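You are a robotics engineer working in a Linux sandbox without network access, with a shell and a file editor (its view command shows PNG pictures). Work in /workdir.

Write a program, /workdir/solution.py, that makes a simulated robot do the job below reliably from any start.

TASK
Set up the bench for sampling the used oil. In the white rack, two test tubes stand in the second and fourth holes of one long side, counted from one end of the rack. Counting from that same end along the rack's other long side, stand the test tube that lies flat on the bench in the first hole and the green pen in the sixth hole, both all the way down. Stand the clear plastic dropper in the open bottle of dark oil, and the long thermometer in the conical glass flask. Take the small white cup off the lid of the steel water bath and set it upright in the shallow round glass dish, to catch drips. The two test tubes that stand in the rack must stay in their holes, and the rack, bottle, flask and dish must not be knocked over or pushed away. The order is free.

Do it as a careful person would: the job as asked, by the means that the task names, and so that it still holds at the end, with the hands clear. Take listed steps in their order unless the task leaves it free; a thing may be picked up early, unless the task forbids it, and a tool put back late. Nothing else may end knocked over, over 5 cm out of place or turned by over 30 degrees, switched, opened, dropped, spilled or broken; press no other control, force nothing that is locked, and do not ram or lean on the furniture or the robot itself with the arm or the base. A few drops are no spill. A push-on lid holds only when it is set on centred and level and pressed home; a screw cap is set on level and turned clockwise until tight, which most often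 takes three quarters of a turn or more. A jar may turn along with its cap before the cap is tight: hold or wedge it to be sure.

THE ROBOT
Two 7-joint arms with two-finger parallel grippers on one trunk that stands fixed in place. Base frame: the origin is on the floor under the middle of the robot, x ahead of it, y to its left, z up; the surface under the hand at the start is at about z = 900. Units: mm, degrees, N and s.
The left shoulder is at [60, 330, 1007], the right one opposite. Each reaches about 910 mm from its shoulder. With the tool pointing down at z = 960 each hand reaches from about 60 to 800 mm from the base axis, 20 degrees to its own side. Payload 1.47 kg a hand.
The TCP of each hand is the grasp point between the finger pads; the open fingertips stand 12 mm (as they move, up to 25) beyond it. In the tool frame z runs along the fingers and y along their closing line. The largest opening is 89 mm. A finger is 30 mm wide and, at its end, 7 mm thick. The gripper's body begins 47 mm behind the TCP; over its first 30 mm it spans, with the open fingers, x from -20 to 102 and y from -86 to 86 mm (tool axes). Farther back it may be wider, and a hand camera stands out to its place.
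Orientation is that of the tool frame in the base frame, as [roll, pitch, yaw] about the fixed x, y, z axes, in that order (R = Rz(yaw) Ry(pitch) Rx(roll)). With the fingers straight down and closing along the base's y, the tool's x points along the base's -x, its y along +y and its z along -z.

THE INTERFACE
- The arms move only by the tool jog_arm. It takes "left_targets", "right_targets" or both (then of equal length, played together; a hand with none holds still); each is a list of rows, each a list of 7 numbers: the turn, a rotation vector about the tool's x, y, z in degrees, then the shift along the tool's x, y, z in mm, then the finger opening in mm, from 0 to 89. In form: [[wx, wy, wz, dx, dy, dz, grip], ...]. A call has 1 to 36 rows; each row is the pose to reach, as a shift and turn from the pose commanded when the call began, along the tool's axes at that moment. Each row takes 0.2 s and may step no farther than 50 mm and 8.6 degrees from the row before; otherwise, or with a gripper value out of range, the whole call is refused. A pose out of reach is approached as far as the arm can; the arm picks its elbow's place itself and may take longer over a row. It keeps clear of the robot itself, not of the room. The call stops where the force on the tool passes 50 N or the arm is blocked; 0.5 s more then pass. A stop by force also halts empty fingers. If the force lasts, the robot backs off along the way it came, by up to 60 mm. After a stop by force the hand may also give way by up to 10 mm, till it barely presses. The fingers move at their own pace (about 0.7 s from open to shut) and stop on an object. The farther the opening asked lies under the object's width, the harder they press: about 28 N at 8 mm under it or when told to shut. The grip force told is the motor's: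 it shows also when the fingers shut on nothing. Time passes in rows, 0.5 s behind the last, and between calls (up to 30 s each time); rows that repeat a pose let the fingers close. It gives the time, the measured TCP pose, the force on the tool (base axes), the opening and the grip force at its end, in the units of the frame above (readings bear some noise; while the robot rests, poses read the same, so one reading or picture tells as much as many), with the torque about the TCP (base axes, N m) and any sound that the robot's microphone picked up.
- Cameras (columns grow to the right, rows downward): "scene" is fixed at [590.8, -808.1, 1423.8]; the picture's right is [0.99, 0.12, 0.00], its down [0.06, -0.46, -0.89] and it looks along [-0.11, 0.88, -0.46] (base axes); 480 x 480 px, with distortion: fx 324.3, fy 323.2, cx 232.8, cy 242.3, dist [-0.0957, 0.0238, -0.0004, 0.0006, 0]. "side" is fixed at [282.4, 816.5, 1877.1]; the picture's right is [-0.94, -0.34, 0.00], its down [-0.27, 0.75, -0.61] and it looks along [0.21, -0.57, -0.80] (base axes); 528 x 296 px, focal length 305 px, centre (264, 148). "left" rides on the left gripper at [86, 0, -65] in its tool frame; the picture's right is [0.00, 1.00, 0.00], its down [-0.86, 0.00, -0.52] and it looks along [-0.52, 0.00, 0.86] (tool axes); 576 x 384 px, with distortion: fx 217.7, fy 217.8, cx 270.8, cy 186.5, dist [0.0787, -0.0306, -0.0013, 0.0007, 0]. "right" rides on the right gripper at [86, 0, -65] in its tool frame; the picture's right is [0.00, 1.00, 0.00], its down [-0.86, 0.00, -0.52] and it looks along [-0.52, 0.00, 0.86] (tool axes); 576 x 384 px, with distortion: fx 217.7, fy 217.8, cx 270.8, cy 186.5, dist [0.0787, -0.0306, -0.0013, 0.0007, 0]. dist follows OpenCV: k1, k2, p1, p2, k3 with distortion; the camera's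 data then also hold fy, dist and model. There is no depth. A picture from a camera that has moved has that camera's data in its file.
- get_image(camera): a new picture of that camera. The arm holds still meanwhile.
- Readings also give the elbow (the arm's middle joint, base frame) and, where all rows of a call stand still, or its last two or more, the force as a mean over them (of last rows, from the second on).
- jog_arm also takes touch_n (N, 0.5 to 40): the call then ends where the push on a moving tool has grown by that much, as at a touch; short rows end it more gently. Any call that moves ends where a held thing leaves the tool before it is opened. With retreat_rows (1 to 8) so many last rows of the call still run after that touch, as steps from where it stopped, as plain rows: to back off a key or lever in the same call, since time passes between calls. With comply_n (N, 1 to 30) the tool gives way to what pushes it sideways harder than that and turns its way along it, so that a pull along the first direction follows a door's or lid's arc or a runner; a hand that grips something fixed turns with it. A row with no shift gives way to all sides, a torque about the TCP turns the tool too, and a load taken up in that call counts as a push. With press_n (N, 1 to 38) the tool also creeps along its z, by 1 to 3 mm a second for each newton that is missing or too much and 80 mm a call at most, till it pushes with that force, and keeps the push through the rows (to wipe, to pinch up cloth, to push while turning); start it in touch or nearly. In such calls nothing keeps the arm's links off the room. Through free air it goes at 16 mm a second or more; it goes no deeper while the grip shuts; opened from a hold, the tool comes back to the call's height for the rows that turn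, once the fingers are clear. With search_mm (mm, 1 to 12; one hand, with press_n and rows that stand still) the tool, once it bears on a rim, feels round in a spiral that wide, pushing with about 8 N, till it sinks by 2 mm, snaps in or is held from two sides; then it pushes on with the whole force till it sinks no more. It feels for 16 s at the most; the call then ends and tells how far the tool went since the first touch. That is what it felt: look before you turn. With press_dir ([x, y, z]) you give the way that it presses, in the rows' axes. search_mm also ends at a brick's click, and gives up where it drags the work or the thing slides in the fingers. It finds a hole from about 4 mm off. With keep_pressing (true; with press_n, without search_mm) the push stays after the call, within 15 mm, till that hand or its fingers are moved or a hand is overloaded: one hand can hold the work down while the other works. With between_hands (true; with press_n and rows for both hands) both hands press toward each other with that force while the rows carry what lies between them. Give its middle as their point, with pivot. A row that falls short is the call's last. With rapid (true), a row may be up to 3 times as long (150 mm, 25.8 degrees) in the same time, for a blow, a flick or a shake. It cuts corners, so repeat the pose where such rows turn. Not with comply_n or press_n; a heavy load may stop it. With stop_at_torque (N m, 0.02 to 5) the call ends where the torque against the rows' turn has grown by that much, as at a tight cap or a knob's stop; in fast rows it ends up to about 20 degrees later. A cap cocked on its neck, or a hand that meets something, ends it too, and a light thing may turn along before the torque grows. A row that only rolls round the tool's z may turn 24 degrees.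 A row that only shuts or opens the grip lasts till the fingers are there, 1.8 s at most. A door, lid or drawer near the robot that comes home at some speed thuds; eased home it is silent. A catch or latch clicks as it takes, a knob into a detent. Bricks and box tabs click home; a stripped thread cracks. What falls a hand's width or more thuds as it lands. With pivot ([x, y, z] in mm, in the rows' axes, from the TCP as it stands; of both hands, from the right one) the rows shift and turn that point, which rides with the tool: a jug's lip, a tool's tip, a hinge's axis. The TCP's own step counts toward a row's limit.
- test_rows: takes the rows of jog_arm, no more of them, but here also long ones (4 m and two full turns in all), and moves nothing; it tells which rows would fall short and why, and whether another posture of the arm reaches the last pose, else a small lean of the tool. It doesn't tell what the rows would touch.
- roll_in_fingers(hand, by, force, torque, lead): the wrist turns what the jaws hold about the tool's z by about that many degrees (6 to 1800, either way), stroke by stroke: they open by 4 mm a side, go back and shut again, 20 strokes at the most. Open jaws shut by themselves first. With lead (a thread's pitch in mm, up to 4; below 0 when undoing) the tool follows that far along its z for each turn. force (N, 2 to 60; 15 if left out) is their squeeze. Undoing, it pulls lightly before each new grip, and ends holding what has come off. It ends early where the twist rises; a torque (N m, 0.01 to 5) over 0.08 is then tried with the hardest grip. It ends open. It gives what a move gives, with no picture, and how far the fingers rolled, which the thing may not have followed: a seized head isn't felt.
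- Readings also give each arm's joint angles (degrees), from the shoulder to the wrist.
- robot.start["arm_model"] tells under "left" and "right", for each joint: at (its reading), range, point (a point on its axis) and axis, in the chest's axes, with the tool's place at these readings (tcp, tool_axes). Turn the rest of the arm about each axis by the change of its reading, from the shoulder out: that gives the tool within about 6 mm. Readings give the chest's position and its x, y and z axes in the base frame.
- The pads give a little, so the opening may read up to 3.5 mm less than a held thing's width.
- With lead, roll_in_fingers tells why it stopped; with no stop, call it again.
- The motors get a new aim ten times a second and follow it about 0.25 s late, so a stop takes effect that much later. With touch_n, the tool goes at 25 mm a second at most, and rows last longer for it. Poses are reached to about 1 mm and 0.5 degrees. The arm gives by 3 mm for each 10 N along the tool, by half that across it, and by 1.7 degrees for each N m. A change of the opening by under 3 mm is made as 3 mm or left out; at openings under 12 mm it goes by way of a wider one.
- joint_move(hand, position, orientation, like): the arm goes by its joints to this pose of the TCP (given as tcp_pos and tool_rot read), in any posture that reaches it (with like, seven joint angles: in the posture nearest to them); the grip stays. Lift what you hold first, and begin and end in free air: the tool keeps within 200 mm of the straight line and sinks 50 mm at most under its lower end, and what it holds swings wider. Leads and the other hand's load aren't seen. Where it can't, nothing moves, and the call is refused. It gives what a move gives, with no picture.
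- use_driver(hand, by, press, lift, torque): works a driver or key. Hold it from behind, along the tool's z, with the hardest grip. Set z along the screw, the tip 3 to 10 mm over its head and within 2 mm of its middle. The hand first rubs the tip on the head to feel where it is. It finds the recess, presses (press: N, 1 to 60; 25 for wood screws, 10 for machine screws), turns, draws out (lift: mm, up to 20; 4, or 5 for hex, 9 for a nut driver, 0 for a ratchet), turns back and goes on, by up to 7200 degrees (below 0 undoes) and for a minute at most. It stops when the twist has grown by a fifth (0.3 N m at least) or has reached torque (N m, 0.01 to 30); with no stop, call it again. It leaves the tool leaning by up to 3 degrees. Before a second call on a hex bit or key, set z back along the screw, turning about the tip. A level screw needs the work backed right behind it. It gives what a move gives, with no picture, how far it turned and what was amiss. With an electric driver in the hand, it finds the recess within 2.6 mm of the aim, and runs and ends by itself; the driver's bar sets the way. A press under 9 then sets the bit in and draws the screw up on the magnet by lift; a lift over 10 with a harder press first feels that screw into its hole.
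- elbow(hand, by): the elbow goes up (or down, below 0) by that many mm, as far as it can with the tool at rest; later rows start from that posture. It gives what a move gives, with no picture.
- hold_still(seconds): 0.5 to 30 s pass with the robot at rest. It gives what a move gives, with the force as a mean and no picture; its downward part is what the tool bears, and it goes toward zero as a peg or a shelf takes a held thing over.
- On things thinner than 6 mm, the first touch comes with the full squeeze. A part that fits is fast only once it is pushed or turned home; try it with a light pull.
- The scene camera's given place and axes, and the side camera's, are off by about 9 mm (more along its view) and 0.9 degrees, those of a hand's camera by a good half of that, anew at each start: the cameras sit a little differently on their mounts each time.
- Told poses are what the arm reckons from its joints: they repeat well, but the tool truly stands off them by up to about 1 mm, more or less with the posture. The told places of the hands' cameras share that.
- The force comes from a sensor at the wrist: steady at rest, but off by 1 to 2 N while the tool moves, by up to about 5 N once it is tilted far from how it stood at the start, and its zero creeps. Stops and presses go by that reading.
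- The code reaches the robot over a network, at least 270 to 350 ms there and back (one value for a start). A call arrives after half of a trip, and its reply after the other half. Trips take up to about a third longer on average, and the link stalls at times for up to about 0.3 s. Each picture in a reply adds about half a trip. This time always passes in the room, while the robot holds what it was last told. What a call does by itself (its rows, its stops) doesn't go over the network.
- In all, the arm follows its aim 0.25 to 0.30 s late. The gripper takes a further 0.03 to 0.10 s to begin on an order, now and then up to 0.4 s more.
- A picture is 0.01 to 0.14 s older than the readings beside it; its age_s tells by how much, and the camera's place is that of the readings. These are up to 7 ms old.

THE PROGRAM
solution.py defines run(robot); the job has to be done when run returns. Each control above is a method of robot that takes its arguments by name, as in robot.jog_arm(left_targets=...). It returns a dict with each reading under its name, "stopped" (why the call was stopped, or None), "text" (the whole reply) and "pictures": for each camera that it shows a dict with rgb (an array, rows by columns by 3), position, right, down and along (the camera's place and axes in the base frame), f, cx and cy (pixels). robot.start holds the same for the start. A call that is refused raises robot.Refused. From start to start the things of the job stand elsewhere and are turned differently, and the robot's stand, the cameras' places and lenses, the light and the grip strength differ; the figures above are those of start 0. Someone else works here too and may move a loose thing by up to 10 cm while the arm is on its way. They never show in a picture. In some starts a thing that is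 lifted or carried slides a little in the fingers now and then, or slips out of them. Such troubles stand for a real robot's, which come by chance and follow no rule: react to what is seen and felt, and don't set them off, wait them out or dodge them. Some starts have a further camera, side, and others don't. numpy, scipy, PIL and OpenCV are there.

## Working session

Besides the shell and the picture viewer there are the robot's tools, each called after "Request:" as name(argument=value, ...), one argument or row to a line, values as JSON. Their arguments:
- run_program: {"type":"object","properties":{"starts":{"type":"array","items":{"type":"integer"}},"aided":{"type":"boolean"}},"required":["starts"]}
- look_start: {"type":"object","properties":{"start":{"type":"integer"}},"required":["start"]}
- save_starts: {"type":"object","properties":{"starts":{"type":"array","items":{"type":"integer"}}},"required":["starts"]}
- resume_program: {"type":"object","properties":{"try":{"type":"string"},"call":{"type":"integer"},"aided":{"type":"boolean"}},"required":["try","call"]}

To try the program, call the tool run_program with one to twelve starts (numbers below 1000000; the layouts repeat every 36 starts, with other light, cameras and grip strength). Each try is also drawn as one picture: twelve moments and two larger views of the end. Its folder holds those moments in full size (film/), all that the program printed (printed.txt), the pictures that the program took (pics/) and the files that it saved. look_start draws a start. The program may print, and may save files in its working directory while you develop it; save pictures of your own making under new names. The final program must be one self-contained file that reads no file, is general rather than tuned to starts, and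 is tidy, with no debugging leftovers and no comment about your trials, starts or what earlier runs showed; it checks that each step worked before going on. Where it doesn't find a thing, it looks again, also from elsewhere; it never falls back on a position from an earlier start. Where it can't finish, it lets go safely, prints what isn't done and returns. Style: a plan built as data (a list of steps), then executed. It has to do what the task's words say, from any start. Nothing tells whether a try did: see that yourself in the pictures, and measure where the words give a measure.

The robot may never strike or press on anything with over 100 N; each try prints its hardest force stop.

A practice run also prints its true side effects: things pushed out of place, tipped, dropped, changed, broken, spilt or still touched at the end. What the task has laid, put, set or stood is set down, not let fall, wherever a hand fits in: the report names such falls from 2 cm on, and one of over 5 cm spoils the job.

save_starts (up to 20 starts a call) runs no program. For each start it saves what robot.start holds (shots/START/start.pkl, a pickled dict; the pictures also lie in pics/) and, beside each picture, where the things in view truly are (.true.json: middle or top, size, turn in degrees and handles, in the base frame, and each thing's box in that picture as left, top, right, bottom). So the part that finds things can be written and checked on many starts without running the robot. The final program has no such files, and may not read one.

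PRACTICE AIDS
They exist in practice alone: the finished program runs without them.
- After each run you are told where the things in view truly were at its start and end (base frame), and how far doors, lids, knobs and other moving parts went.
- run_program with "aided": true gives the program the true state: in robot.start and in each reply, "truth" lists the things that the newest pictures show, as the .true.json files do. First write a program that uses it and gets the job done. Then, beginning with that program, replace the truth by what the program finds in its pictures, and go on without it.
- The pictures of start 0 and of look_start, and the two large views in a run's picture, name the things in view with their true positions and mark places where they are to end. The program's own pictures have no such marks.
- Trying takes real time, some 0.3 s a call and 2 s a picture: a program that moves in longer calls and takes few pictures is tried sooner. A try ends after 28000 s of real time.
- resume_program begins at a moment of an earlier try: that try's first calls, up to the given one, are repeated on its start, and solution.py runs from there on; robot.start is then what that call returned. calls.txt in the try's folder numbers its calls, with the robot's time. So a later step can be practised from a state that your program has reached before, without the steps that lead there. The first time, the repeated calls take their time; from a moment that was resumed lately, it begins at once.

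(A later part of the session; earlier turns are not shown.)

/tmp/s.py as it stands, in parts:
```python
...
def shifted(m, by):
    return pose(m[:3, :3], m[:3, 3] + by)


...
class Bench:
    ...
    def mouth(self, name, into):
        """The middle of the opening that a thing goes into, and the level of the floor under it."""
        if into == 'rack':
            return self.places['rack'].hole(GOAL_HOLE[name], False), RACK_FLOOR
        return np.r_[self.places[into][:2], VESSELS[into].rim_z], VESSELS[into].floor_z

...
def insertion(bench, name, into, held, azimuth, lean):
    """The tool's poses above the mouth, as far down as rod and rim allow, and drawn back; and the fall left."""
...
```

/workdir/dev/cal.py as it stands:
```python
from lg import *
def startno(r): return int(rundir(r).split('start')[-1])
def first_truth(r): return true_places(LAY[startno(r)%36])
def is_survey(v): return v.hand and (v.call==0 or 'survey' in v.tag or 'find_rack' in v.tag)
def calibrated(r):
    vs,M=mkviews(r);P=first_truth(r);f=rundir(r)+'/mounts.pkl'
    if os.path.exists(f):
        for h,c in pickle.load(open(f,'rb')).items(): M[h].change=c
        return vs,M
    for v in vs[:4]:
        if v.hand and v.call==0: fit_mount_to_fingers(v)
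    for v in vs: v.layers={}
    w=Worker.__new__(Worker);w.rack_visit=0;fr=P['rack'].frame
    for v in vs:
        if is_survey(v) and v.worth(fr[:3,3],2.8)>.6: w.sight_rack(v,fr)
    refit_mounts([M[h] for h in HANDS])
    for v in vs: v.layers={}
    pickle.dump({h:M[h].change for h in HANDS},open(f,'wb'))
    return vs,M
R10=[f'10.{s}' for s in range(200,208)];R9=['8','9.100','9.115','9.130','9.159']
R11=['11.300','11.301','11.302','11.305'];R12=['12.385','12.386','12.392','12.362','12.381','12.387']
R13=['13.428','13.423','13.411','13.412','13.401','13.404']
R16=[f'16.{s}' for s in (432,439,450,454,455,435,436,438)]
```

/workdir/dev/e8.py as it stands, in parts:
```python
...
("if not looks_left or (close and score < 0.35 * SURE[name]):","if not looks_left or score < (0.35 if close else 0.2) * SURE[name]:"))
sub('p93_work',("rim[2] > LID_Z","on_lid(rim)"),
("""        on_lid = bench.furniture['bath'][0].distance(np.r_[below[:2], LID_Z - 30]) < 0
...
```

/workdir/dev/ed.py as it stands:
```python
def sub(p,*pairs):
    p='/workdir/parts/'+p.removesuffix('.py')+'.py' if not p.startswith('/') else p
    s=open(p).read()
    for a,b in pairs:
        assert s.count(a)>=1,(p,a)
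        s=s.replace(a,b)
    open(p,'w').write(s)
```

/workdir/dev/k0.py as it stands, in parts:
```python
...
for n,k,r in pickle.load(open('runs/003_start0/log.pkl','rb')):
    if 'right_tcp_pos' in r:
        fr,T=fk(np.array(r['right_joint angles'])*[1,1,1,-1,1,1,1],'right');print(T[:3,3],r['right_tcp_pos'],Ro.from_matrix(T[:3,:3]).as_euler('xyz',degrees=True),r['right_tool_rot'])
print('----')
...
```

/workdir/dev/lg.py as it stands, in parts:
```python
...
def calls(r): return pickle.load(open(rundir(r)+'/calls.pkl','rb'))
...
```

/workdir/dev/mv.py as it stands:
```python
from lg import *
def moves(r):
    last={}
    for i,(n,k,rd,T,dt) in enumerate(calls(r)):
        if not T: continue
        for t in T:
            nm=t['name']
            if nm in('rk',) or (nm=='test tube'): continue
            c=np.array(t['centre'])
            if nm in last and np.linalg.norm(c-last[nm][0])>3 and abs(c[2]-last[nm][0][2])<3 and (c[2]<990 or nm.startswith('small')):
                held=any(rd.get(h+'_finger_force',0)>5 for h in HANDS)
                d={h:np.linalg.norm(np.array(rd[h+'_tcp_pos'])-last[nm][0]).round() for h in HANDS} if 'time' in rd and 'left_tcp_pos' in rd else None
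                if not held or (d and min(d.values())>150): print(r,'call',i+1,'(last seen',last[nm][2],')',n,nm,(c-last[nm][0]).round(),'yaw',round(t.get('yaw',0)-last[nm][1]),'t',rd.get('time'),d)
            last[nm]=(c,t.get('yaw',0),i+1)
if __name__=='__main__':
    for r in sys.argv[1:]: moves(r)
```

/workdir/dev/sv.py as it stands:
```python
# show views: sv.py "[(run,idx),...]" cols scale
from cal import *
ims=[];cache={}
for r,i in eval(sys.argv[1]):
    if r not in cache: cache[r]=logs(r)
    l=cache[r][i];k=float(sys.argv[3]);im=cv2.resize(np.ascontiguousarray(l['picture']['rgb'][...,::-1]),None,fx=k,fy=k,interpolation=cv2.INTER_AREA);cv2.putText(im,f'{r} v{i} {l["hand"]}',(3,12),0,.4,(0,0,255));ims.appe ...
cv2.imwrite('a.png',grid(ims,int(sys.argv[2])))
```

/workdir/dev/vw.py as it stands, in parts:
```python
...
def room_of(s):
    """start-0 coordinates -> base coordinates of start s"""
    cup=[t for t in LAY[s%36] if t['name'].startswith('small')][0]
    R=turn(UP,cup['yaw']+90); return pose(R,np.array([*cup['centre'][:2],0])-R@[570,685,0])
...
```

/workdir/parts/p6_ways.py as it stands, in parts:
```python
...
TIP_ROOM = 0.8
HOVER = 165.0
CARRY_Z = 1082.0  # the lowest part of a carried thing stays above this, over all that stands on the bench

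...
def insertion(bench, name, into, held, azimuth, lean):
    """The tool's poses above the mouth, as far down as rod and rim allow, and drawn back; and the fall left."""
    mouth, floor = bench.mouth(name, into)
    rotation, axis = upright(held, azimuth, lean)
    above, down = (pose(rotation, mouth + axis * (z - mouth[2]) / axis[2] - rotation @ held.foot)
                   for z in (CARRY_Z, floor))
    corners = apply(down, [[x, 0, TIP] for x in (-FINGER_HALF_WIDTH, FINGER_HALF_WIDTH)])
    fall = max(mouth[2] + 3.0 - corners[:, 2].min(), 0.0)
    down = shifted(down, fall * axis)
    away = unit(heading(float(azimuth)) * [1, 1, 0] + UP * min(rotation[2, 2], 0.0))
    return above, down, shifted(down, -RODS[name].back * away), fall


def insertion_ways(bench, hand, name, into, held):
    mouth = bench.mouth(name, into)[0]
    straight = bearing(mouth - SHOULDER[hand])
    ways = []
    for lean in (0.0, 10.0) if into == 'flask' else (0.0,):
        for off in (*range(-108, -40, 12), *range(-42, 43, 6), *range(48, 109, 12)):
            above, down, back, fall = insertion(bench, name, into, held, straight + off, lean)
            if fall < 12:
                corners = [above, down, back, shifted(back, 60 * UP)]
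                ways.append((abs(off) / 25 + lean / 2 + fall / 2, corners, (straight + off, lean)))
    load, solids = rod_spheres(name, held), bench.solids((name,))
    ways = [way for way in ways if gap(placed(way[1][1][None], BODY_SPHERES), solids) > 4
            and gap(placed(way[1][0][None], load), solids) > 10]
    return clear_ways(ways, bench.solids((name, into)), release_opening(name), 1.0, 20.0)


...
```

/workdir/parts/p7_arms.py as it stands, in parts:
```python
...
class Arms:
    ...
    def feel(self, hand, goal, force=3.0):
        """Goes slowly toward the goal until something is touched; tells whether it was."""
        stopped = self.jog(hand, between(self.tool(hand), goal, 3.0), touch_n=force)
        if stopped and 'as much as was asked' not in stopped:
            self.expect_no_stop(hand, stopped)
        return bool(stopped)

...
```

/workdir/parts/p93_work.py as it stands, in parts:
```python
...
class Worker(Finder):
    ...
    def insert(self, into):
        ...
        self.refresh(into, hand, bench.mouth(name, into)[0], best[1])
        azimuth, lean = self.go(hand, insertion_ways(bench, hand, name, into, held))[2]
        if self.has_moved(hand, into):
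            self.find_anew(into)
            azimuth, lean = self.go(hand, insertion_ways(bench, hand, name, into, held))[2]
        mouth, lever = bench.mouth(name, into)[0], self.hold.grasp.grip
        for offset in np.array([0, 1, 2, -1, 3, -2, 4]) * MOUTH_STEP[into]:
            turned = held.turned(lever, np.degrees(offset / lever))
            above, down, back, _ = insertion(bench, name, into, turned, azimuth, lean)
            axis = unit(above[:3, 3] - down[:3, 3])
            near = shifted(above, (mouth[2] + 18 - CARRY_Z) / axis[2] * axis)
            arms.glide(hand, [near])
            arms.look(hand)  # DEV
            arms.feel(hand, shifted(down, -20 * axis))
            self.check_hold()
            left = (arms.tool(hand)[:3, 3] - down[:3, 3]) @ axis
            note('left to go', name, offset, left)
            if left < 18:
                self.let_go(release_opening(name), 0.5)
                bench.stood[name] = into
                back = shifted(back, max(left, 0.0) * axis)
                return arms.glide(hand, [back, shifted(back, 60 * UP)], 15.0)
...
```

Request:
run_program(
  starts=[441,442,451,452,456,460],
  aided=true,
)

```text
start 441: the program ran to its end; ended at 1128 s after 603 calls; force stops 0; side effects: weigh cup tipped; weigh cup was dropped, not set down; picture: runs/017_start441/film.png
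truly, at the start (base frame, mm): pen middle [685.0, -320.0, 905.0], turned -13.0 degrees; rk top [573.0, -233.0, 904.0], turned -82.0 degrees; dropper middle [438.0, -375.0, 907.0], turned -87.0 degrees; used engine oil bottle middle [512.0, -361.0, 966.0], turned 152.0 degrees; lab thermometer middle [370.0, 4.0, 905.0], turned 76.0 degrees; conical flask middle [770.0, -201.0, 972.0], turned 138.0 degrees; test tube middle [530.0, 80.0, 908.0], turned -124.0 degrees; rk top [551.0, -84.0, 904.0], turned -82.0 degrees; small white cup middle [570.0, 635.0, 1198.0], turned -90.0 degrees; petri dish middle [380.0, 270.0, 907.0], turned -163.0 degrees; test tube middle [584.0, -106.0, 979.0], turned 152.0 degrees; test tube middle [593.0, -166.0, 979.0], turned 153.0 degrees; warming bath return hose middle [673.0, 330.0, 1283.0]
truly, at the end (base frame, mm): pen middle [565.0, -228.0, 974.0], turned -33.0 degrees; rk top [573.0, -233.0, 904.0], turned -82.0 degrees; dropper middle [511.0, -357.0, 982.0], turned 94.0 degrees; used engine oil bottle middle [512.0, -361.0, 966.0], turned 152.0 degrees; lab thermometer middle [778.0, -208.0, 1053.0], turned -34.0 degrees; conical flask middle [770.0, -201.0, 972.0], turned 138.0 degrees; test tube middle [547.0, -82.0, 979.0], turned 177.0 degrees; rk top [551.0, -84.0, 904.0], turned -82.0 degrees; small white cup middle [548.0, 391.0, 1200.0], turned -86.0 degrees; petri dish middle [380.0, 270.0, 907.0], turned -163.0 degrees; test tube middle [584.0, -106.0, 979.0], turned 152.0 degrees; test tube middle [593.0, -166.0, 979.0], turned 153.0 degrees
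truly, parts that move: warming bath switch turns from -10 (shut) to 10 (open) degrees: 10 at the start, 10 to 10 on the way, 10 at the end; rotameter valve turns from 0 (shut) to 270 (open) degrees: 0 at the start, 0 to 0 on the way, 0 at the end; air pump knob turns from 0 (shut) to 270 (open) degrees: 0 at the start, 0 to 0 on the way, 0 at the end; centrifuge speed knob turns from 0 (shut) to 270 (open) degrees: 0 at the start, 0 to 0 on the way, 0 at the end; centrifuge lid turns from 0 (shut) to 100 (open) degrees: -0 at the start, -0 to -0 on the way, -0 at the end; warming bath socket flap turns from 0 (shut) to 115 (open) degrees: 28.3 at the start, 28.3 to 28.3 on the way, 28.3 at the end; warming bath reset key slides from 0 (shut) to 2 (open) mm: -0 at the start, -0 to -0 on the way, -0 at the end; centrifuge power button slides from 0 (shut) to 2 (open) mm: -0 at the start, -0 to -0 on the way, -0 at the end
93 v21 t192 LETFALL test tube [515.5, 57.9, 1084.1] [([544.0, 106.0, 907.0], -66.0, 135)]
169 v32 t331 LETFALL pen [646.2, -309.2, 1023.4] [([672.0, -315.0, 906.0], -10.0, 72)]
271 v46 t527 LETFALL dropper [395.3, -216.1, 960.4] [([401.0, -286.0, 907.0], -85.0, 0)]
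361 v59 t696 LETFALL cup [527.3, 387.1, 1297.3] [([548.0, 391.0, 1200.0], -86.0, 82)]
438 v78 t817 SETBACK Missing the cup is not to be seen
452 v80 t855 LETFALL thermometer [672.5, -257.2, 1124.9] [([817.0, -359.0, 906.0], 21.0, 90)]
589 v107 t1117 SETBACK Missing the cup is not to be seen
Not done: the cup in the dish (the cup is not to be seen).
real 2166 in calls 1841

start 442: the program ran to its end; ended at 885 s after 401 calls; force stops 0; side effects: thermometer was dropped, not set down; dropper was dropped, not set down; weigh cup was dropped, not set down; pen was dropped, not set down; picture: runs/017_start442/film.png
truly, at the start (base frame, mm): pen middle [586.0, -127.0, 905.0], turned 122.0 degrees; rk top [812.0, -89.0, 904.0], turned -23.0 degrees; dropper middle [446.0, -329.0, 907.0], turned 96.0 degrees; used engine oil bottle middle [607.0, -330.0, 966.0], turned 151.0 degrees; lab thermometer middle [399.0, 7.0, 905.0], turned 97.0 degrees; conical flask middle [939.0, -280.0, 972.0], turned -167.0 degrees; test tube middle [480.0, 192.0, 908.0], turned -61.0 degrees; rk top [673.0, -31.0, 904.0], turned -23.0 degrees; small white cup middle [620.0, 635.0, 1198.0], turned -90.0 degrees; petri dish middle [459.0, 392.0, 907.0], turned 10.0 degrees; test tube middle [709.0, -14.0, 979.0], turned -149.0 degrees; test tube middle [765.0, -38.0, 979.0], turned -149.0 degrees; warming bath return hose middle [723.0, 330.0, 1283.0]; steel bath lid middle [615.0, 460.0, 1207.0], turned -90.0 degrees
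truly, at the end (base frame, mm): pen middle [804.0, -93.0, 974.0], turned 32.0 degrees; rk top [812.0, -89.0, 904.0], turned -23.0 degrees; dropper middle [607.0, -327.0, 981.0], turned 2.0 degrees; used engine oil bottle middle [607.0, -330.0, 966.0], turned 151.0 degrees; lab thermometer middle [866.0, -148.0, 906.0], turned -3.0 degrees; conical flask middle [939.0, -280.0, 972.0], turned -167.0 degrees; test tube middle [669.0, -34.0, 979.0], turned -138.0 degrees; rk top [673.0, -31.0, 904.0], turned -23.0 degrees; small white cup middle [460.0, 391.0, 915.0], turned -180.0 degrees; petri dish middle [459.0, 392.0, 907.0], turned 10.0 degrees; test tube middle [709.0, -14.0, 979.0], turned -149.0 degrees; test tube middle [765.0, -38.0, 979.0], turned -149.0 degrees
truly, parts that move: centrifuge lid turns from 0 (shut) to 100 (open) degrees: -0 at the start, -0 to -0 on the way, -0 at the end; centrifuge speed knob turns from 0 (shut) to 270 (open) degrees: 0 at the start, 0 to 0 on the way, 0 at the end; rotameter valve turns from 0 (shut) to 270 (open) degrees: 0 at the start, 0 to 0 on the way, 0 at the end; air pump knob turns from 0 (shut) to 270 (open) degrees: 0 at the start, 0 to 0 on the way, 0 at the end; centrifuge power button slides from 0 (shut) to 2 (open) mm: -0 at the start, -0 to -0 on the way, -0 at the end; warming bath socket flap turns from 0 (shut) to 115 (open) degrees: 28.3 at the start, 28.3 to 28.3 on the way, 28.3 at the end; warming bath switch turns from -10 (shut) to 10 (open) degrees: 10 at the start, 10 to 10 on the way, 10 at the end; centre boss wing screw turns from 0 (shut) to 180 (open) degrees: 0 at the start, 0 to 0 on the way, 0 at the end
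87 v20 t168 LETFALL test tube [497.1, 41.9, 1131.1] [([561.0, 24.0, 908.0], -47.0, 45)]
151 v30 t290 LETFALL pen [680.1, -191.6, 1094.6] [([683.0, -179.0, 906.0], 126.0, 36)]
203 v40 t392 LETFALL dropper [528.0, -390.3, 1172.2] [([554.0, -348.0, 905.0], 107.0, 72)]
282 v53 t552 LETFALL cup [440.1, 486.3, 1287.0] [([467.0, 562.0, 911.0], -150.0, 0)]
349 v62 t694 LETFALL thermometer [743.7, -163.6, 1215.6] [([866.0, -148.0, 906.0], -3.0, 0)]
360 v64 t714 SETBACK Setback there is no way to take the thermometer
367 v66 t748 SETBACK Setback there is no way to take the thermometer
373 v68 t782 SETBACK Setback there is no way to take the thermometer
379 v70 t815 SETBACK Setback there is no way to take the thermometer
385 v72 t848 SETBACK Setback there is no way to take the thermometer
Not done: the thermometer in the flask (there is no way to take the thermometer).
real 1815 in calls 1416

start 451: the program ran to its end; ended at 854 s after 458 calls; force stops 0; side effects: none; picture: runs/017_start451/film.png
truly, at the start (base frame, mm): pen middle [514.0, -99.0, 905.0], turned 16.0 degrees; rk top [725.0, -226.0, 904.0], turned -97.0 degrees; dropper middle [515.0, -226.0, 907.0], turned 11.0 degrees; used engine oil bottle middle [624.0, -355.0, 966.0], turned -163.0 degrees; lab thermometer middle [410.0, -103.0, 905.0], turned -93.0 degrees; conical flask middle [757.0, -412.0, 972.0], turned 37.0 degrees; test tube middle [696.0, 75.0, 908.0], turned -96.0 degrees; rk top [743.0, -76.0, 904.0], turned -97.0 degrees; small white cup middle [620.0, 585.0, 1198.0], turned -90.0 degrees; petri dish middle [449.0, 203.0, 907.0], turned -98.0 degrees; test tube middle [769.0, -106.0, 979.0], turned 137.0 degrees; test tube middle [761.0, -166.0, 979.0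], turned 137.0 degrees
truly, at the end (base frame, mm): pen middle [717.0, -220.0, 974.0], turned -45.0 degrees; rk top [725.0, -226.0, 904.0], turned -97.0 degrees; dropper middle [622.0, -352.0, 981.0], turned -35.0 degrees; used engine oil bottle middle [624.0, -355.0, 966.0], turned -163.0 degrees; lab thermometer middle [755.0, -401.0, 1054.0], turned 95.0 degrees; conical flask middle [757.0, -412.0, 972.0], turned 37.0 degrees; test tube middle [746.0, -78.0, 979.0], turned -67.0 degrees; rk top [743.0, -76.0, 904.0], turned -97.0 degrees; small white cup middle [448.0, 202.0, 915.0], turned -70.0 degrees; petri dish middle [449.0, 203.0, 907.0], turned -98.0 degrees; test tube middle [769.0, -106.0, 979.0], turned 137.0 degrees; test tube middle [761.0, -166.0, 979.0], turned 137.0 degrees
truly, parts that move: warming bath socket flap turns from 0 (shut) to 115 (open) degrees: 28.3 at the start, 28.3 to 28.3 on the way, 28.3 at the end; rotameter valve turns from 0 (shut) to 270 (open) degrees: 0 at the start, 0 to 0 on the way, 0 at the end; air pump knob turns from 0 (shut) to 270 (open) degrees: 0 at the start, 0 to 0 on the way, 0 at the end; centrifuge speed knob turns from 0 (shut) to 270 (open) degrees: 0 at the start, 0 to 0 on the way, 0 at the end; centrifuge lid turns from 0 (shut) to 100 (open) degrees: -0 at the start, -0 to -0 on the way, -0 at the end; warming bath switch turns from -10 (shut) to 10 (open) degrees: 10 at the start, 10 to 10 on the way, 10 at the end; centre boss wing screw turns from 0 (shut) to 180 (open) degrees: 0 at the start, 0 to 0 on the way, 0 at the end; lower boss wing screw turns from 0 (shut) to 180 (open) degrees: 0 at the start, 0 to 0 on the way, 0 at the end
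103 v21 t194 LETFALL test tube [654.4, -13.2, 1095.5] [([690.0, 14.0, 908.0], -23.0, 90)]
191 v35 t377 LETFALL pen [532.0, -121.9, 1087.5] [([566.0, -92.0, 906.0], 50.0, 72)]
259 v45 t500 LETFALL dropper [457.3, -238.0, 1090.9] [([535.0, -224.0, 907.0], 10.0, 0)]
325 v56 t623 LETFALL cup [602.6, 556.3, 1306.3] [([610.0, 567.0, 1198.0], -87.0, 0)]
396 v68 t752 LETFALL thermometer [463.0, -221.8, 1071.5] [([465.0, -170.0, 906.0], -93.0, 0)]
real 1599 in calls 1333

start 452: the program ran to its end; ended at 798 s after 411 calls; force stops 0; side effects: none; picture: runs/017_start452/film.png
truly, at the start (base frame, mm): pen middle [466.0, 2.0, 905.0], turned -97.0 degrees; rk top [732.0, -26.0, 904.0], turned -71.0 degrees; dropper middle [391.0, -209.0, 907.0], turned 107.0 degrees; used engine oil bottle middle [531.0, -160.0, 966.0], turned 177.0 degrees; lab thermometer middle [270.0, 75.0, 905.0], turned -90.0 degrees; conical flask middle [781.0, -174.0, 972.0], turned 96.0 degrees; test tube middle [444.0, 161.0, 908.0], turned 158.0 degrees; rk top [682.0, 117.0, 904.0], turned -71.0 degrees; small white cup middle [470.0, 785.0, 1198.0], turned -90.0 degrees; petri dish middle [266.0, 623.0, 907.0], turned -123.0 degrees; test tube middle [718.0, 101.0, 979.0], turned 163.0 degrees; test tube middle [738.0, 44.0, 979.0], turned 163.0 degrees; warming bath return hose middle [573.0, 480.0, 1283.0]
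truly, at the end (base frame, mm): pen middle [788.0, -57.0, 906.0], turned -170.0 degrees; rk top [732.0, -26.0, 904.0], turned -71.0 degrees; dropper middle [528.0, -158.0, 981.0], turned -36.0 degrees; used engine oil bottle middle [531.0, -160.0, 966.0], turned 177.0 degrees; lab thermometer middle [790.0, -168.0, 1054.0], turned 33.0 degrees; conical flask middle [781.0, -174.0, 972.0], turned 96.0 degrees; test tube middle [676.0, 118.0, 979.0], turned -171.0 degrees; rk top [682.0, 117.0, 904.0], turned -71.0 degrees; small white cup middle [480.0, 723.0, 1198.0], turned -96.0 degrees; petri dish middle [266.0, 623.0, 907.0], turned -123.0 degrees; test tube middle [718.0, 101.0, 979.0], turned 163.0 degrees; test tube middle [738.0, 44.0, 979.0], turned 163.0 degrees
truly, parts that move: centrifuge lid turns from 0 (shut) to 100 (open) degrees: -0 at the start, -0 to -0 on the way, -0 at the end; centrifuge speed knob turns from 0 (shut) to 270 (open) degrees: 0 at the start, 0 to 0 on the way, 0 at the end; centrifuge power button slides from 0 (shut) to 2 (open) mm: -0 at the start, -0 to -0 on the way, -0 at the end; warming bath switch turns from -10 (shut) to 10 (open) degrees: 10 at the start, 10 to 10 on the way, 10 at the end; warming bath temperature knob turns from 0 (shut) to 270 (open) degrees: 98 at the start, 98 to 98 on the way, 98 at the end; rotameter valve turns from 0 (shut) to 270 (open) degrees: 0 at the start, 0 to 0 on the way, 0 at the end; air pump knob turns from 0 (shut) to 270 (open) degrees: 0 at the start, 0 to 0 on the way, 0 at the end; warming bath socket flap turns from 0 (shut) to 115 (open) degrees: 28.3 at the start, 28.3 to 28.3 on the way, 28.3 at the end
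109 v20 t209 LETFALL test tube [518.8, 117.6, 1120.0] [([533.0, 118.0, 908.0], 114.0, 45)]
179 v31 t342 LETFALL pen [679.1, -62.3, 1130.2] [([788.0, -57.0, 906.0], -170.0, 36)]
191 v33 t365 SETBACK Setback there is no way to take the pen
199 v35 t381 SETBACK Setback there is no way to take the pen
218 v37 t423 LETFALL dropper [387.1, -227.4, 1070.1] [([365.0, -154.0, 907.0], 108.0, 0)]
280 v48 t540 LETFALL cup [463.8, 775.6, 1241.0] [([469.0, 784.0, 1198.0], -95.0, 0)]
294 v52 t565 SETBACK Setback there is no way to take the cup
296 v53 t570 SETBACK Setback there is no way to take the cup
313 v55 t613 LETFALL thermometer [270.5, 22.6, 1026.2] [([270.0, 70.0, 906.0], -90.0, 0)]
369 v65 t731 SETBACK Setback there is no way to take the pen
375 v67 t743 SETBACK Setback there is no way to take the pen
381 v69 t754 SETBACK Setback there is no way to take the pen
394 v70 t779 SETBACK Setback there is no way to take the cup
396 v71 t784 SETBACK Setback there is no way to take the cup
398 v72 t789 SETBACK Setback there is no way to take the cup
Not done: the pen in the rack (there is no way to take the pen).
Not done: the cup in the dish (there is no way to take the cup).
real 1666 in calls 1425

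start 456: the program ran to its end; ended at 1154 s after 574 calls; force stops 0; side effects: weigh cup was dropped, not set down; picture: runs/017_start456/film.png
truly, at the start (base frame, mm): pen middle [451.0, -384.0, 905.0], turned 49.0 degrees; rk top [678.0, -173.0, 904.0], turned -60.0 degrees; dropper middle [430.0, -188.0, 907.0], turned -117.0 degrees; used engine oil bottle middle [629.0, -352.0, 966.0], turned 67.0 degrees; lab thermometer middle [370.0, -124.0, 905.0], turned -90.0 degrees; conical flask middle [873.0, -299.0, 972.0], turned 173.0 degrees; test tube middle [480.0, 46.0, 908.0], turned -159.0 degrees; rk top [602.0, -43.0, 904.0], turned -60.0 degrees; small white cup middle [569.0, 635.0, 1198.0], turned -90.0 degrees; petri dish middle [439.0, 168.0, 907.0], turned -68.0 degrees; test tube middle [641.0, -51.0, 979.0], turned 174.0 degrees; test tube middle [671.0, -104.0, 979.0], turned 174.0 degrees
truly, at the end (base frame, mm): pen middle [669.0, -172.0, 974.0], turned -7.0 degrees; rk top [678.0, -173.0, 904.0], turned -60.0 degrees; dropper middle [626.0, -350.0, 981.0], turned -45.0 degrees; used engine oil bottle middle [629.0, -352.0, 966.0], turned 67.0 degrees; lab thermometer middle [879.0, -290.0, 1054.0], turned 66.0 degrees; conical flask middle [873.0, -299.0, 972.0], turned 173.0 degrees; test tube middle [598.0, -43.0, 979.0], turned 175.0 degrees; rk top [602.0, -43.0, 904.0], turned -60.0 degrees; small white cup middle [568.0, 515.0, 1198.0], turned 76.0 degrees; petri dish middle [439.0, 168.0, 907.0], turned -68.0 degrees; test tube middle [641.0, -51.0, 979.0], turned 174.0 degrees; test tube middle [671.0, -104.0, 979.0], turned 174.0 degrees
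truly, parts that move: warming bath socket flap turns from 0 (shut) to 115 (open) degrees: 28.3 at the start, 28.3 to 28.3 on the way, 28.3 at the end; rotameter valve turns from 0 (shut) to 270 (open) degrees: 0 at the start, 0 to 0 on the way, 0 at the end; air pump knob turns from 0 (shut) to 270 (open) degrees: 0 at the start, 0 to 0 on the way, 0 at the end; centrifuge speed knob turns from 0 (shut) to 270 (open) degrees: 0 at the start, 0 to 0 on the way, 0 at the end; centrifuge lid turns from 0 (shut) to 100 (open) degrees: -0 at the start, -0 to -0 on the way, -0 at the end; centrifuge power button slides from 0 (shut) to 2 (open) mm: -0 at the start, -0 to -0 on the way, -0 at the end; warming bath switch turns from -10 (shut) to 10 (open) degrees: 10 at the start, 10 to 10 on the way, 10 at the end; centre boss thumb screw turns from 0 (shut) to 180 (open) degrees: -0 at the start, -0 to -0 on the way, -0 at the end
106 v21 t228 LETFALL test tube [487.4, 65.0, 1103.9] [([536.0, 92.0, 907.0], -120.0, 135)]
199 v36 t405 LETFALL pen [420.5, -415.1, 941.0] [([447.0, -385.0, 906.0], 49.0, 54)]
262 v46 t527 LETFALL dropper [458.0, -166.7, 1128.9] [([428.0, -240.0, 907.0], -107.0, 36)]
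338 v59 t672 LETFALL cup [556.8, 492.5, 1321.7] [([564.0, 514.0, 1198.0], 76.0, 0)]
354 v62 t715 missed cup 16.4 44.1
368 v65 t746 missed cup 12.6 44.1
384 v68 t780 missed cup 17.1 44.1
400 v71 t813 missed cup 18.6 44.1
405 v72 t820 SETBACK Setback there is no way to take the cup
417 v75 t847 missed cup 17.8 44.1
435 v78 t883 missed cup 24.8 44.1
450 v81 t914 missed cup 22.7 44.1
467 v84 t948 missed cup 19.1 44.1
474 v85 t958 SETBACK Setback there is no way to take the cup
486 v87 t987 LETFALL thermometer [368.5, -173.2, 1071.0] [([369.0, -128.0, 906.0], -90.0, 0)]
540 v96 t1101 SETBACK Setback there is no way to take the cup
542 v97 t1106 SETBACK Setback there is no way to take the cup
555 v100 t1136 missed cup 17.4 44.1
561 v101 t1145 SETBACK Setback there is no way to take the cup
Not done: the cup in the dish (there is no way to take the cup).
real 2166 in calls 1844

start 460: the program ran to its end; ended at 925 s after 455 calls; force stops 0; side effects: used oil was pushed out of place; weigh cup was dropped, not set down; picture: runs/017_start460/film.png
truly, at the start (base frame, mm): pen middle [460.0, -45.0, 905.0], turned -85.0 degrees; rk top [653.0, -248.0, 904.0], turned -19.0 degrees; dropper middle [418.0, -398.0, 907.0], turned -157.0 degrees; used engine oil bottle middle [569.0, -383.0, 966.0], turned -144.0 degrees; lab thermometer middle [360.0, -111.0, 905.0], turned -98.0 degrees; conical flask middle [915.0, -214.0, 972.0], turned 102.0 degrees; test tube middle [400.0, 125.0, 908.0], turned -112.0 degrees; rk top [510.0, -199.0, 904.0], turned -19.0 degrees; small white cup middle [570.0, 635.0, 1198.0], turned -90.0 degrees; petri dish middle [525.0, 134.0, 907.0], turned 169.0 degrees; test tube middle [545.0, -180.0, 979.0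], turned -145.0 degrees; test tube middle [602.0, -200.0, 979.0], turned -145.0 degrees; warming bath return hose middle [673.0, 330.0, 1283.0]
truly, at the end (base frame, mm): pen middle [648.0, -251.0, 969.0], turned 33.0 degrees; rk top [654.0, -248.0, 904.0], turned -19.0 degrees; dropper middle [468.0, -301.0, 980.0], turned 47.0 degrees; used engine oil bottle middle [464.0, -307.0, 966.0], turned -150.0 degrees; lab thermometer middle [919.0, -224.0, 1053.0], turned -64.0 degrees; conical flask middle [915.0, -214.0, 972.0], turned 102.0 degrees; test tube middle [514.0, -197.0, 979.0], turned 4.0 degrees; rk top [511.0, -199.0, 904.0], turned -19.0 degrees; small white cup middle [523.0, 136.0, 915.0], turned -104.0 degrees; petri dish middle [525.0, 136.0, 907.0], turned 167.0 degrees; test tube middle [546.0, -181.0, 979.0], turned -144.0 degrees; test tube middle [603.0, -200.0, 979.0], turned -145.0 degrees
truly, parts that move: warming bath switch turns from -10 (shut) to 10 (open) degrees: 10 at the start, 10 to 10 on the way, 10 at the end; rotameter valve turns from 0 (shut) to 270 (open) degrees: 0 at the start, 0 to 0 on the way, 0 at the end; air pump knob turns from 0 (shut) to 270 (open) degrees: 0 at the start, 0 to 0 on the way, 0 at the end; centrifuge speed knob turns from 0 (shut) to 270 (open) degrees: 0 at the start, 0 to 0 on the way, 0 at the end; centrifuge power button slides from 0 (shut) to 2 (open) mm: -0 at the start, -0 to -0 on the way, -0 at the end; centrifuge lid turns from 0 (shut) to 100 (open) degrees: -0 at the start, -0 to -0 on the way, -0 at the end; warming bath socket flap turns from 0 (shut) to 115 (open) degrees: 28.3 at the start, 28.3 to 28.3 on the way, 28.3 at the end; warming bath temperature knob turns from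 0 (shut) to 270 (open) degrees: 98 at the start, 98 to 98 on the way, 98 at the end
83 v20 t156 LETFALL test tube [383.3, 83.6, 1046.2] [([403.0, 124.0, 908.0], -114.0, 0)]
153 v32 t283 LETFALL pen [428.4, -16.5, 1071.8] [([429.0, -68.0, 906.0], -84.0, 54)]
211 v42 t399 LETFALL dropper [453.4, -474.4, 1126.6] [([482.0, -531.0, 907.0], -63.0, 0)]
290 v55 t543 LETFALL cup [490.7, 145.9, 1275.5] [([468.0, 147.0, 911.0], -74.0, 0)]
373 v68 t748 LETFALL thermometer [610.2, -124.4, 1187.2] [([617.0, -85.0, 906.0], -54.0, 90)]
real 1976 in calls 1609
```

```bash
cd /workdir/dev; python mv.py 17.460 17.452 | grep -v " pen " | sed 's/np.float64//g'; sed -n '/LETFALL dropper/,/in place dropper/p' ../runs/017_start460/notes.txt | cut -c1-120; echo; sed -n '/in place dropper/,/grasp therm/p' ../runs/017_start452/notes.txt | cut -c1-120
```

```text
17.460 call 256 (last seen 255 ) get_image dropper [-8. -1. -2.] yaw -16 t None None
17.460 call 256 (last seen 255 ) get_image used engine oil bottle [-2.  3. -2.] yaw -2 t None None
17.452 call 219 (last seen 218 ) jog_arm dropper [-24.  56.   0.] yaw 1 t 429.6 {'left': (164.0), 'right': (649.0)}
17.452 call 290 (last seen 289 ) jog_arm small white cup [  2. -13.   0.] yaw 0 t 560.6 {'left': (68.0), 'right': (1459.0)}
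17.452 call 291 (last seen 290 ) get_image small white cup [  9. -48.   0.] yaw -1 t None None
211 v42 t399 LETFALL dropper [453.4, -474.4, 1126.6] [([482.0, -531.0, 907.0], -63.0, 0)]
212 v42 t405 STOP the held thing left the tool
212 v42 t405 SETBACK Dropped the held thing left the tool
221 v44 t418 dropper e-1,-0.9,0d 0.76 0.43
221 v44 t418 grasp dropper 28.8 right g137 p12
230 v45 t437 lies dropper e-3,-0.9,0d 0.75
232 v46 t440 lies dropper e-3,-0.9,0d 0.64
235 v46 t445 grip dropper -1.6 12.8
242 v47 t458 stands bottle e1.7 0.64 1.9
246 v48 t465 over bottle 0.10 0.10
250 v49 t479 left to go dropper 0.00 -5.1
256 v50 t487 in place dropper 0.24

265 v45 t515 in place dropper 0.35
271 v46 t525 cup e1.0 0.68 1.0
271 v46 t525 cup left 45
275 v47 t532 stands cup e1.3 0.74
277 v48 t534 stands cup e0.8 0.73
280 v48 t540 grip cup 0.28 0.37 29.2
280 v48 t540 LETFALL cup [463.8, 775.6, 1241.0] [([469.0, 784.0, 1198.0], -95.0, 0)]
281 v48 t546 STOP the held thing left the tool
281 v48 t546 SETBACK Dropped the held thing left the tool
286 v49 t554 cup e0.4 0.46 1.0
286 v49 t554 cup left 45
289 v50 t559 stands cup e0.9 0.72
291 v51 t561 stands cup e73.0 -0.02
294 v52 t565 cup e1.2 0.69 1.0
294 v52 t565 cup None None
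294 v52 t565 SETBACK Setback there is no way to take the cup
296 v53 t570 cup e0.7 0.47 1.0
296 v53 t570 cup None None
296 v53 t570 SETBACK Setback there is no way to take the cup
296 v53 t570 grasp thermometer 19.4 right g195 p12
```

```bash
cd /workdir/dev; python - <<'EOF'
from lg import *
last=None
for i,(n,k,rd,T,dt) in enumerate(calls('17.460')):
    t=[t for t in T or [] if 'oil bottle' in t['name']]
    if t and (last is None or np.abs(np.subtract(t[0]['centre'],last)).max()>1):
        last=t[0]['centre'];print(i+1,n,rd.get('time'),last,t[0]['yaw'],t[0]['tilt'],rd.get('right_tcp_pos'),rd.get('right_tool_rot'),rd.get('right_gripper_width'),rd.get('right_wrist_force'),rd.get('stopped'))
for i,(n,k,rd,T,dt) in enumerate(calls('17.460')):
    if 247<=i+1<=258: print(i+1,n,rd.get('time'),rd.get('right_tcp_pos'),rd.get('right_tool_rot'),rd.get('right_gripper_width'),rd.get('right_wrist_force'),[(t['centre'],t['tilt']) for t in T or [] if t['name'] in('dropper','used engine oil bottle')])
EOF
python sv.py "[('17.460',i) for i in (47,48,49,50)]" 2 0.9
```

```text
1 joint_move 4.8 [569.0, -383.0, 966.0] -144.0 0 [284.5, -268.0, 1302.2] [179.2, 0.2, 152.0] 88.8 [0.1, 0.0, 0.1] None
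252 jog_arm 482.7 [524.0, -350.0, 1043.0] -144.0 1 [508.6, -339.6, 1127.7] [-179.7, -77.5, -36.6] 24.4 [-0.2, -0.3, -1.7] None
253 joint_move 484.4 [510.0, -348.0, 1058.0] -147.0 5 [500.6, -341.4, 1144.2] [179.3, -72.0, -39.0] 24.4 [-0.2, -0.2, -1.4] None
254 joint_move 485.8 [491.0, -337.0, 1062.0] -148.0 11 [489.4, -335.9, 1149.6] [179.1, -63.9, -38.9] 24.4 [-0.3, -0.2, -1.6] None
255 joint_move 487.2 [466.0, -310.0, 968.0] -148.0 5 [478.9, -318.1, 1150.4] [-179.2, -55.1, -37.1] 24.0 [-0.2, -0.3, 0.2] None
256 get_image None [464.0, -307.0, 966.0] -150.0 0 None None None None None
247 jog_arm 466.5 [552.4, -371.7, 1192.7] [178.8, -78.1, -34.9] 12.8 [-0.2, -0.6, 0.0] [([571.0, -385.0, 1131.0], 92), ([569.0, -383.0, 966.0], 0)]
248 get_image None None None None None [([571.0, -385.0, 1131.0], 92), ([569.0, -383.0, 966.0], 0)]
249 jog_arm 475.0 [552.2, -370.2, 1086.4] [178.9, -78.0, -35.0] 12.8 [-0.2, -0.4, 0.0] [([571.0, -384.0, 1025.0], 92), ([569.0, -383.0, 966.0], 0)]
250 jog_arm 478.7 [552.7, -371.8, 1050.8] [-177.6, -78.3, -38.3] 12.8 [-0.3, -0.2, 0.9] [([572.0, -385.0, 989.0], 93), ([569.0, -383.0, 967.0], 0)]
251 jog_arm 480.3 [551.8, -371.9, 1051.0] [-177.6, -78.3, -38.4] 24.4 [0.0, -0.4, 0.5] [([571.0, -384.0, 990.0], 93), ([568.0, -383.0, 967.0], 1)]
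252 jog_arm 482.7 [508.6, -339.6, 1127.7] [-179.7, -77.5, -36.6] 24.4 [-0.2, -0.3, -1.7] [([527.0, -352.0, 1066.0], 93), ([524.0, -350.0, 1043.0], 1)]
253 joint_move 484.4 [500.6, -341.4, 1144.2] [179.3, -72.0, -39.0] 24.4 [-0.2, -0.2, -1.4] [([513.0, -351.0, 1080.0], 87), ([510.0, -348.0, 1058.0], 5)]
254 joint_move 485.8 [489.4, -335.9, 1149.6] [179.1, -63.9, -38.9] 24.4 [-0.3, -0.2, -1.6] [([495.0, -340.0, 1084.0], 79), ([491.0, -337.0, 1062.0], 11)]
255 joint_move 487.2 [478.9, -318.1, 1150.4] [-179.2, -55.1, -37.1] 24.0 [-0.2, -0.3, 0.2] [([478.0, -302.0, 982.0], 82), ([466.0, -310.0, 968.0], 5)]
256 get_image None None None None None [([470.0, -303.0, 980.0], 83), ([464.0, -307.0, 966.0], 0)]
257 joint_move 489.2 [432.2, -467.0, 1187.7] [-171.4, -43.8, -70.6] 24.0 [-0.2, -0.3, 0.0] [([468.0, -301.0, 980.0], 86), ([464.0, -307.0, 966.0], 0)]
258 joint_move 491.4 [335.4, -569.4, 1214.4] [-170.6, -30.4, -96.8] 24.0 [-0.1, -0.1, 0.1] [([468.0, -301.0, 980.0], 86), ([464.0, -307.0, 966.0], 0)]
```

View /workdir/dev/a.png

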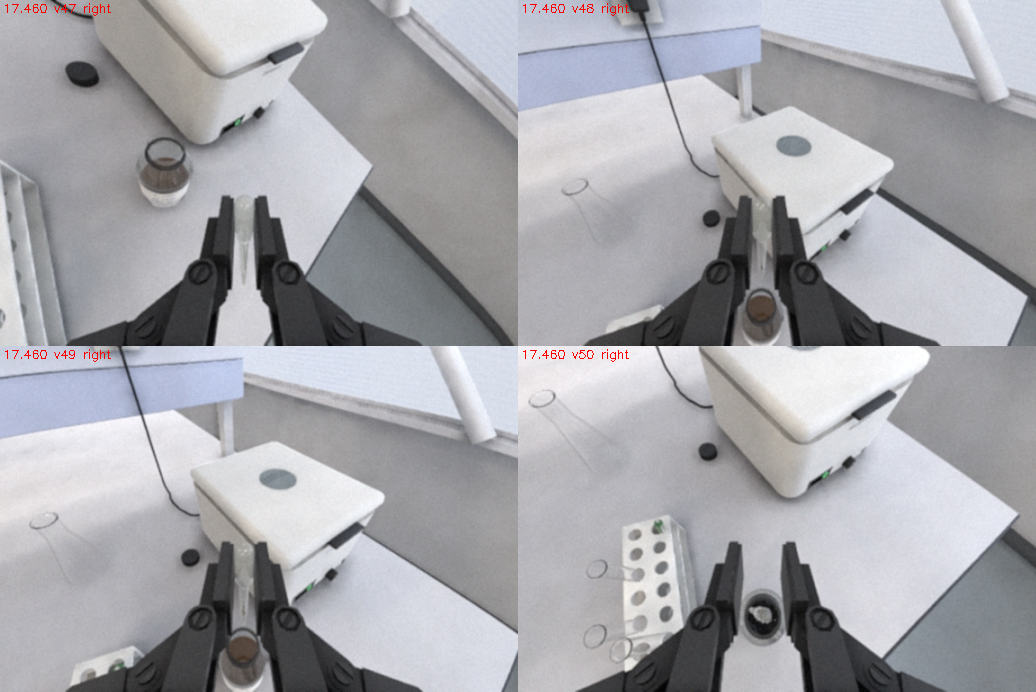

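```bash
cd /workdir/dev; python - <<'EOF'
from ed import *
sub('p6_ways',('''    """The tool's poses above the mouth, as far down as rod and rim allow, and drawn back; and the fall left."""''',
'''    """The tool's poses above the mouth, as far down as rod and rim allow, and drawn back.

    Also gives how far the rod is left to fall; below zero, how much lower the fingers could go."""'''),
("""    fall = max(mouth[2] + 3.0 - corners[:, 2].min(), 0.0)
    down = shifted(down, fall * axis)
""","""    fall = mouth[2] + RIM_ROOM - corners[:, 2].min()
    down = shifted(down, max(fall, 0.0) * axis)
"""),("lean / 2 + fall / 2,","lean / 2 + max(fall, 0.0) / 2,"),
("HOVER = 165.0\n","RIM_ROOM = 3.0  # fingers that open inside a mouth would take the vessel along\nHOVER = 165.0\n"))
sub('p93_work',("above, down, back, _ = insertion(","above, down, back, fall = insertion("),
("arms.feel(hand, shifted(down, -20 * axis))","arms.feel(hand, shifted(down, np.clip(fall, -20.0, 0.0) * axis))"))
EOF
python sv.py "[('17.452',51),('17.452',52),('17.456',60),('17.456',61),('17.456',62),('17.456',63),('17.441',60),('17.441',61)]" 3 0.8; sed -n '/LETFALL cup/,/SETBACK Setback/p' ../runs/017_start456/notes.txt | cut -c1-100 | head -20; python - <<'EOF'
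from lg import *
for i,(n,k,rd,T,dt) in enumerate(calls('17.456')):
    if 350<=i+1<=357: print(i+1,n,rd.get('left_tcp_pos'),rd.get('left_tool_rot'),rd.get('left_wrist_force'),[(t['centre'],t.get('tilt'),t.get('size')) for t in T or [] if 'cup' in t['name'] or 'bath lid' in t['name']])
print(room_of(456),room_of(452))
EOF
```

```text
338 v59 t672 LETFALL cup [556.8, 492.5, 1321.7] [([564.0, 514.0, 1198.0], 76.0, 0)]
339 v59 t680 STOP the held thing left the tool
339 v59 t680 SETBACK Dropped the held thing left the tool
344 v60 t687 cup e0.1 0.72 1.0
344 v60 t687 cup left 62
350 v61 t708 stands cup e1.6 0.32
352 v62 t711 stands cup e1.4 0.60
354 v62 t715 missed cup 16.4 44.1
359 v63 t721 cup e0.2 0.39 1.0
359 v63 t721 cup left 64
364 v64 t740 stands cup e1.6 0.27
366 v65 t741 stands cup e1.7 0.61
368 v65 t746 missed cup 12.6 44.1
374 v66 t754 cup e0.4 0.48 1.0
374 v66 t754 cup left 62
380 v67 t774 stands cup e0.6 0.51
382 v68 t776 stands cup e1.1 0.66
384 v68 t780 missed cup 17.1 44.1
391 v69 t790 cup e0.6 0.39 1.0
391 v69 t790 cup left 62
350 get_image None None None [([564.0, 514.0, 1198.0], 0, [30.0, 29.0, 21.0]), ([565.0, 460.0, 1207.0], 0, [408.0, 207.0, 49.0])]
351 jog_arm [556.0, 481.4, 1274.7] [180.0, -61.8, 75.0] [-0.6, 0.0, 0.2] [([564.0, 514.0, 1198.0], 0, [30.0, 29.0, 21.0]), ([565.0, 460.0, 1207.0], 0, [408.0, 207.0, 49.0])]
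352 get_image None None None [([564.0, 514.0, 1198.0], 0, [30.0, 29.0, 21.0]), ([565.0, 460.0, 1207.0], 0, [408.0, 207.0, 49.0])]
353 jog_arm [557.2, 491.8, 1250.7] [179.9, -62.5, 75.1] [-0.6, 0.1, 0.3] [([564.0, 514.0, 1198.0], 0, [30.0, 29.0, 21.0]), ([565.0, 460.0, 1207.0], 0, [408.0, 207.0, 49.0])]
354 jog_arm [558.2, 494.5, 1242.7] [180.0, -62.5, 74.9] [-0.3, 0.0, 0.4] [([564.0, 514.0, 1198.0], 0, [30.0, 29.0, 21.0]), ([565.0, 460.0, 1207.0], 0, [408.0, 207.0, 49.0])]
355 jog_arm [558.1, 494.5, 1243.0] [179.9, -62.5, 75.0] [-0.4, 0.1, 0.3] [([564.0, 514.0, 1198.0], 0, [30.0, 29.0, 21.0]), ([565.0, 460.0, 1207.0], 0, [408.0, 207.0, 49.0])]
356 jog_arm [548.7, 455.6, 1308.5] [-179.7, -61.7, 74.6] [-0.1, 0.3, 0.1] [([564.0, 514.0, 1198.0], 0, [30.0, 29.0, 21.0]), ([565.0, 460.0, 1207.0], 0, [408.0, 207.0, 49.0])]
357 joint_move [512.7, 471.6, 1317.9] [-171.3, -42.9, 43.5] [-0.9, 0.5, 0.3] [([564.0, 514.0, 1198.0], 0, [30.0, 29.0, 21.0]), ([565.0, 460.0, 1207.0], 0, [408.0, 207.0, 49.0])]
[[  1.   0.   0.   0.]
 [  0.   1.   0. -50.]
 [  0.   0.   1.   0.]
 [  0.   0.   0.   1.]] [[   1.    0.    0. -100.]
 [   0.    1.    0.  100.]
 [   0.    0.    1.    0.]
 [   0.    0.    0.    1.]]
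```

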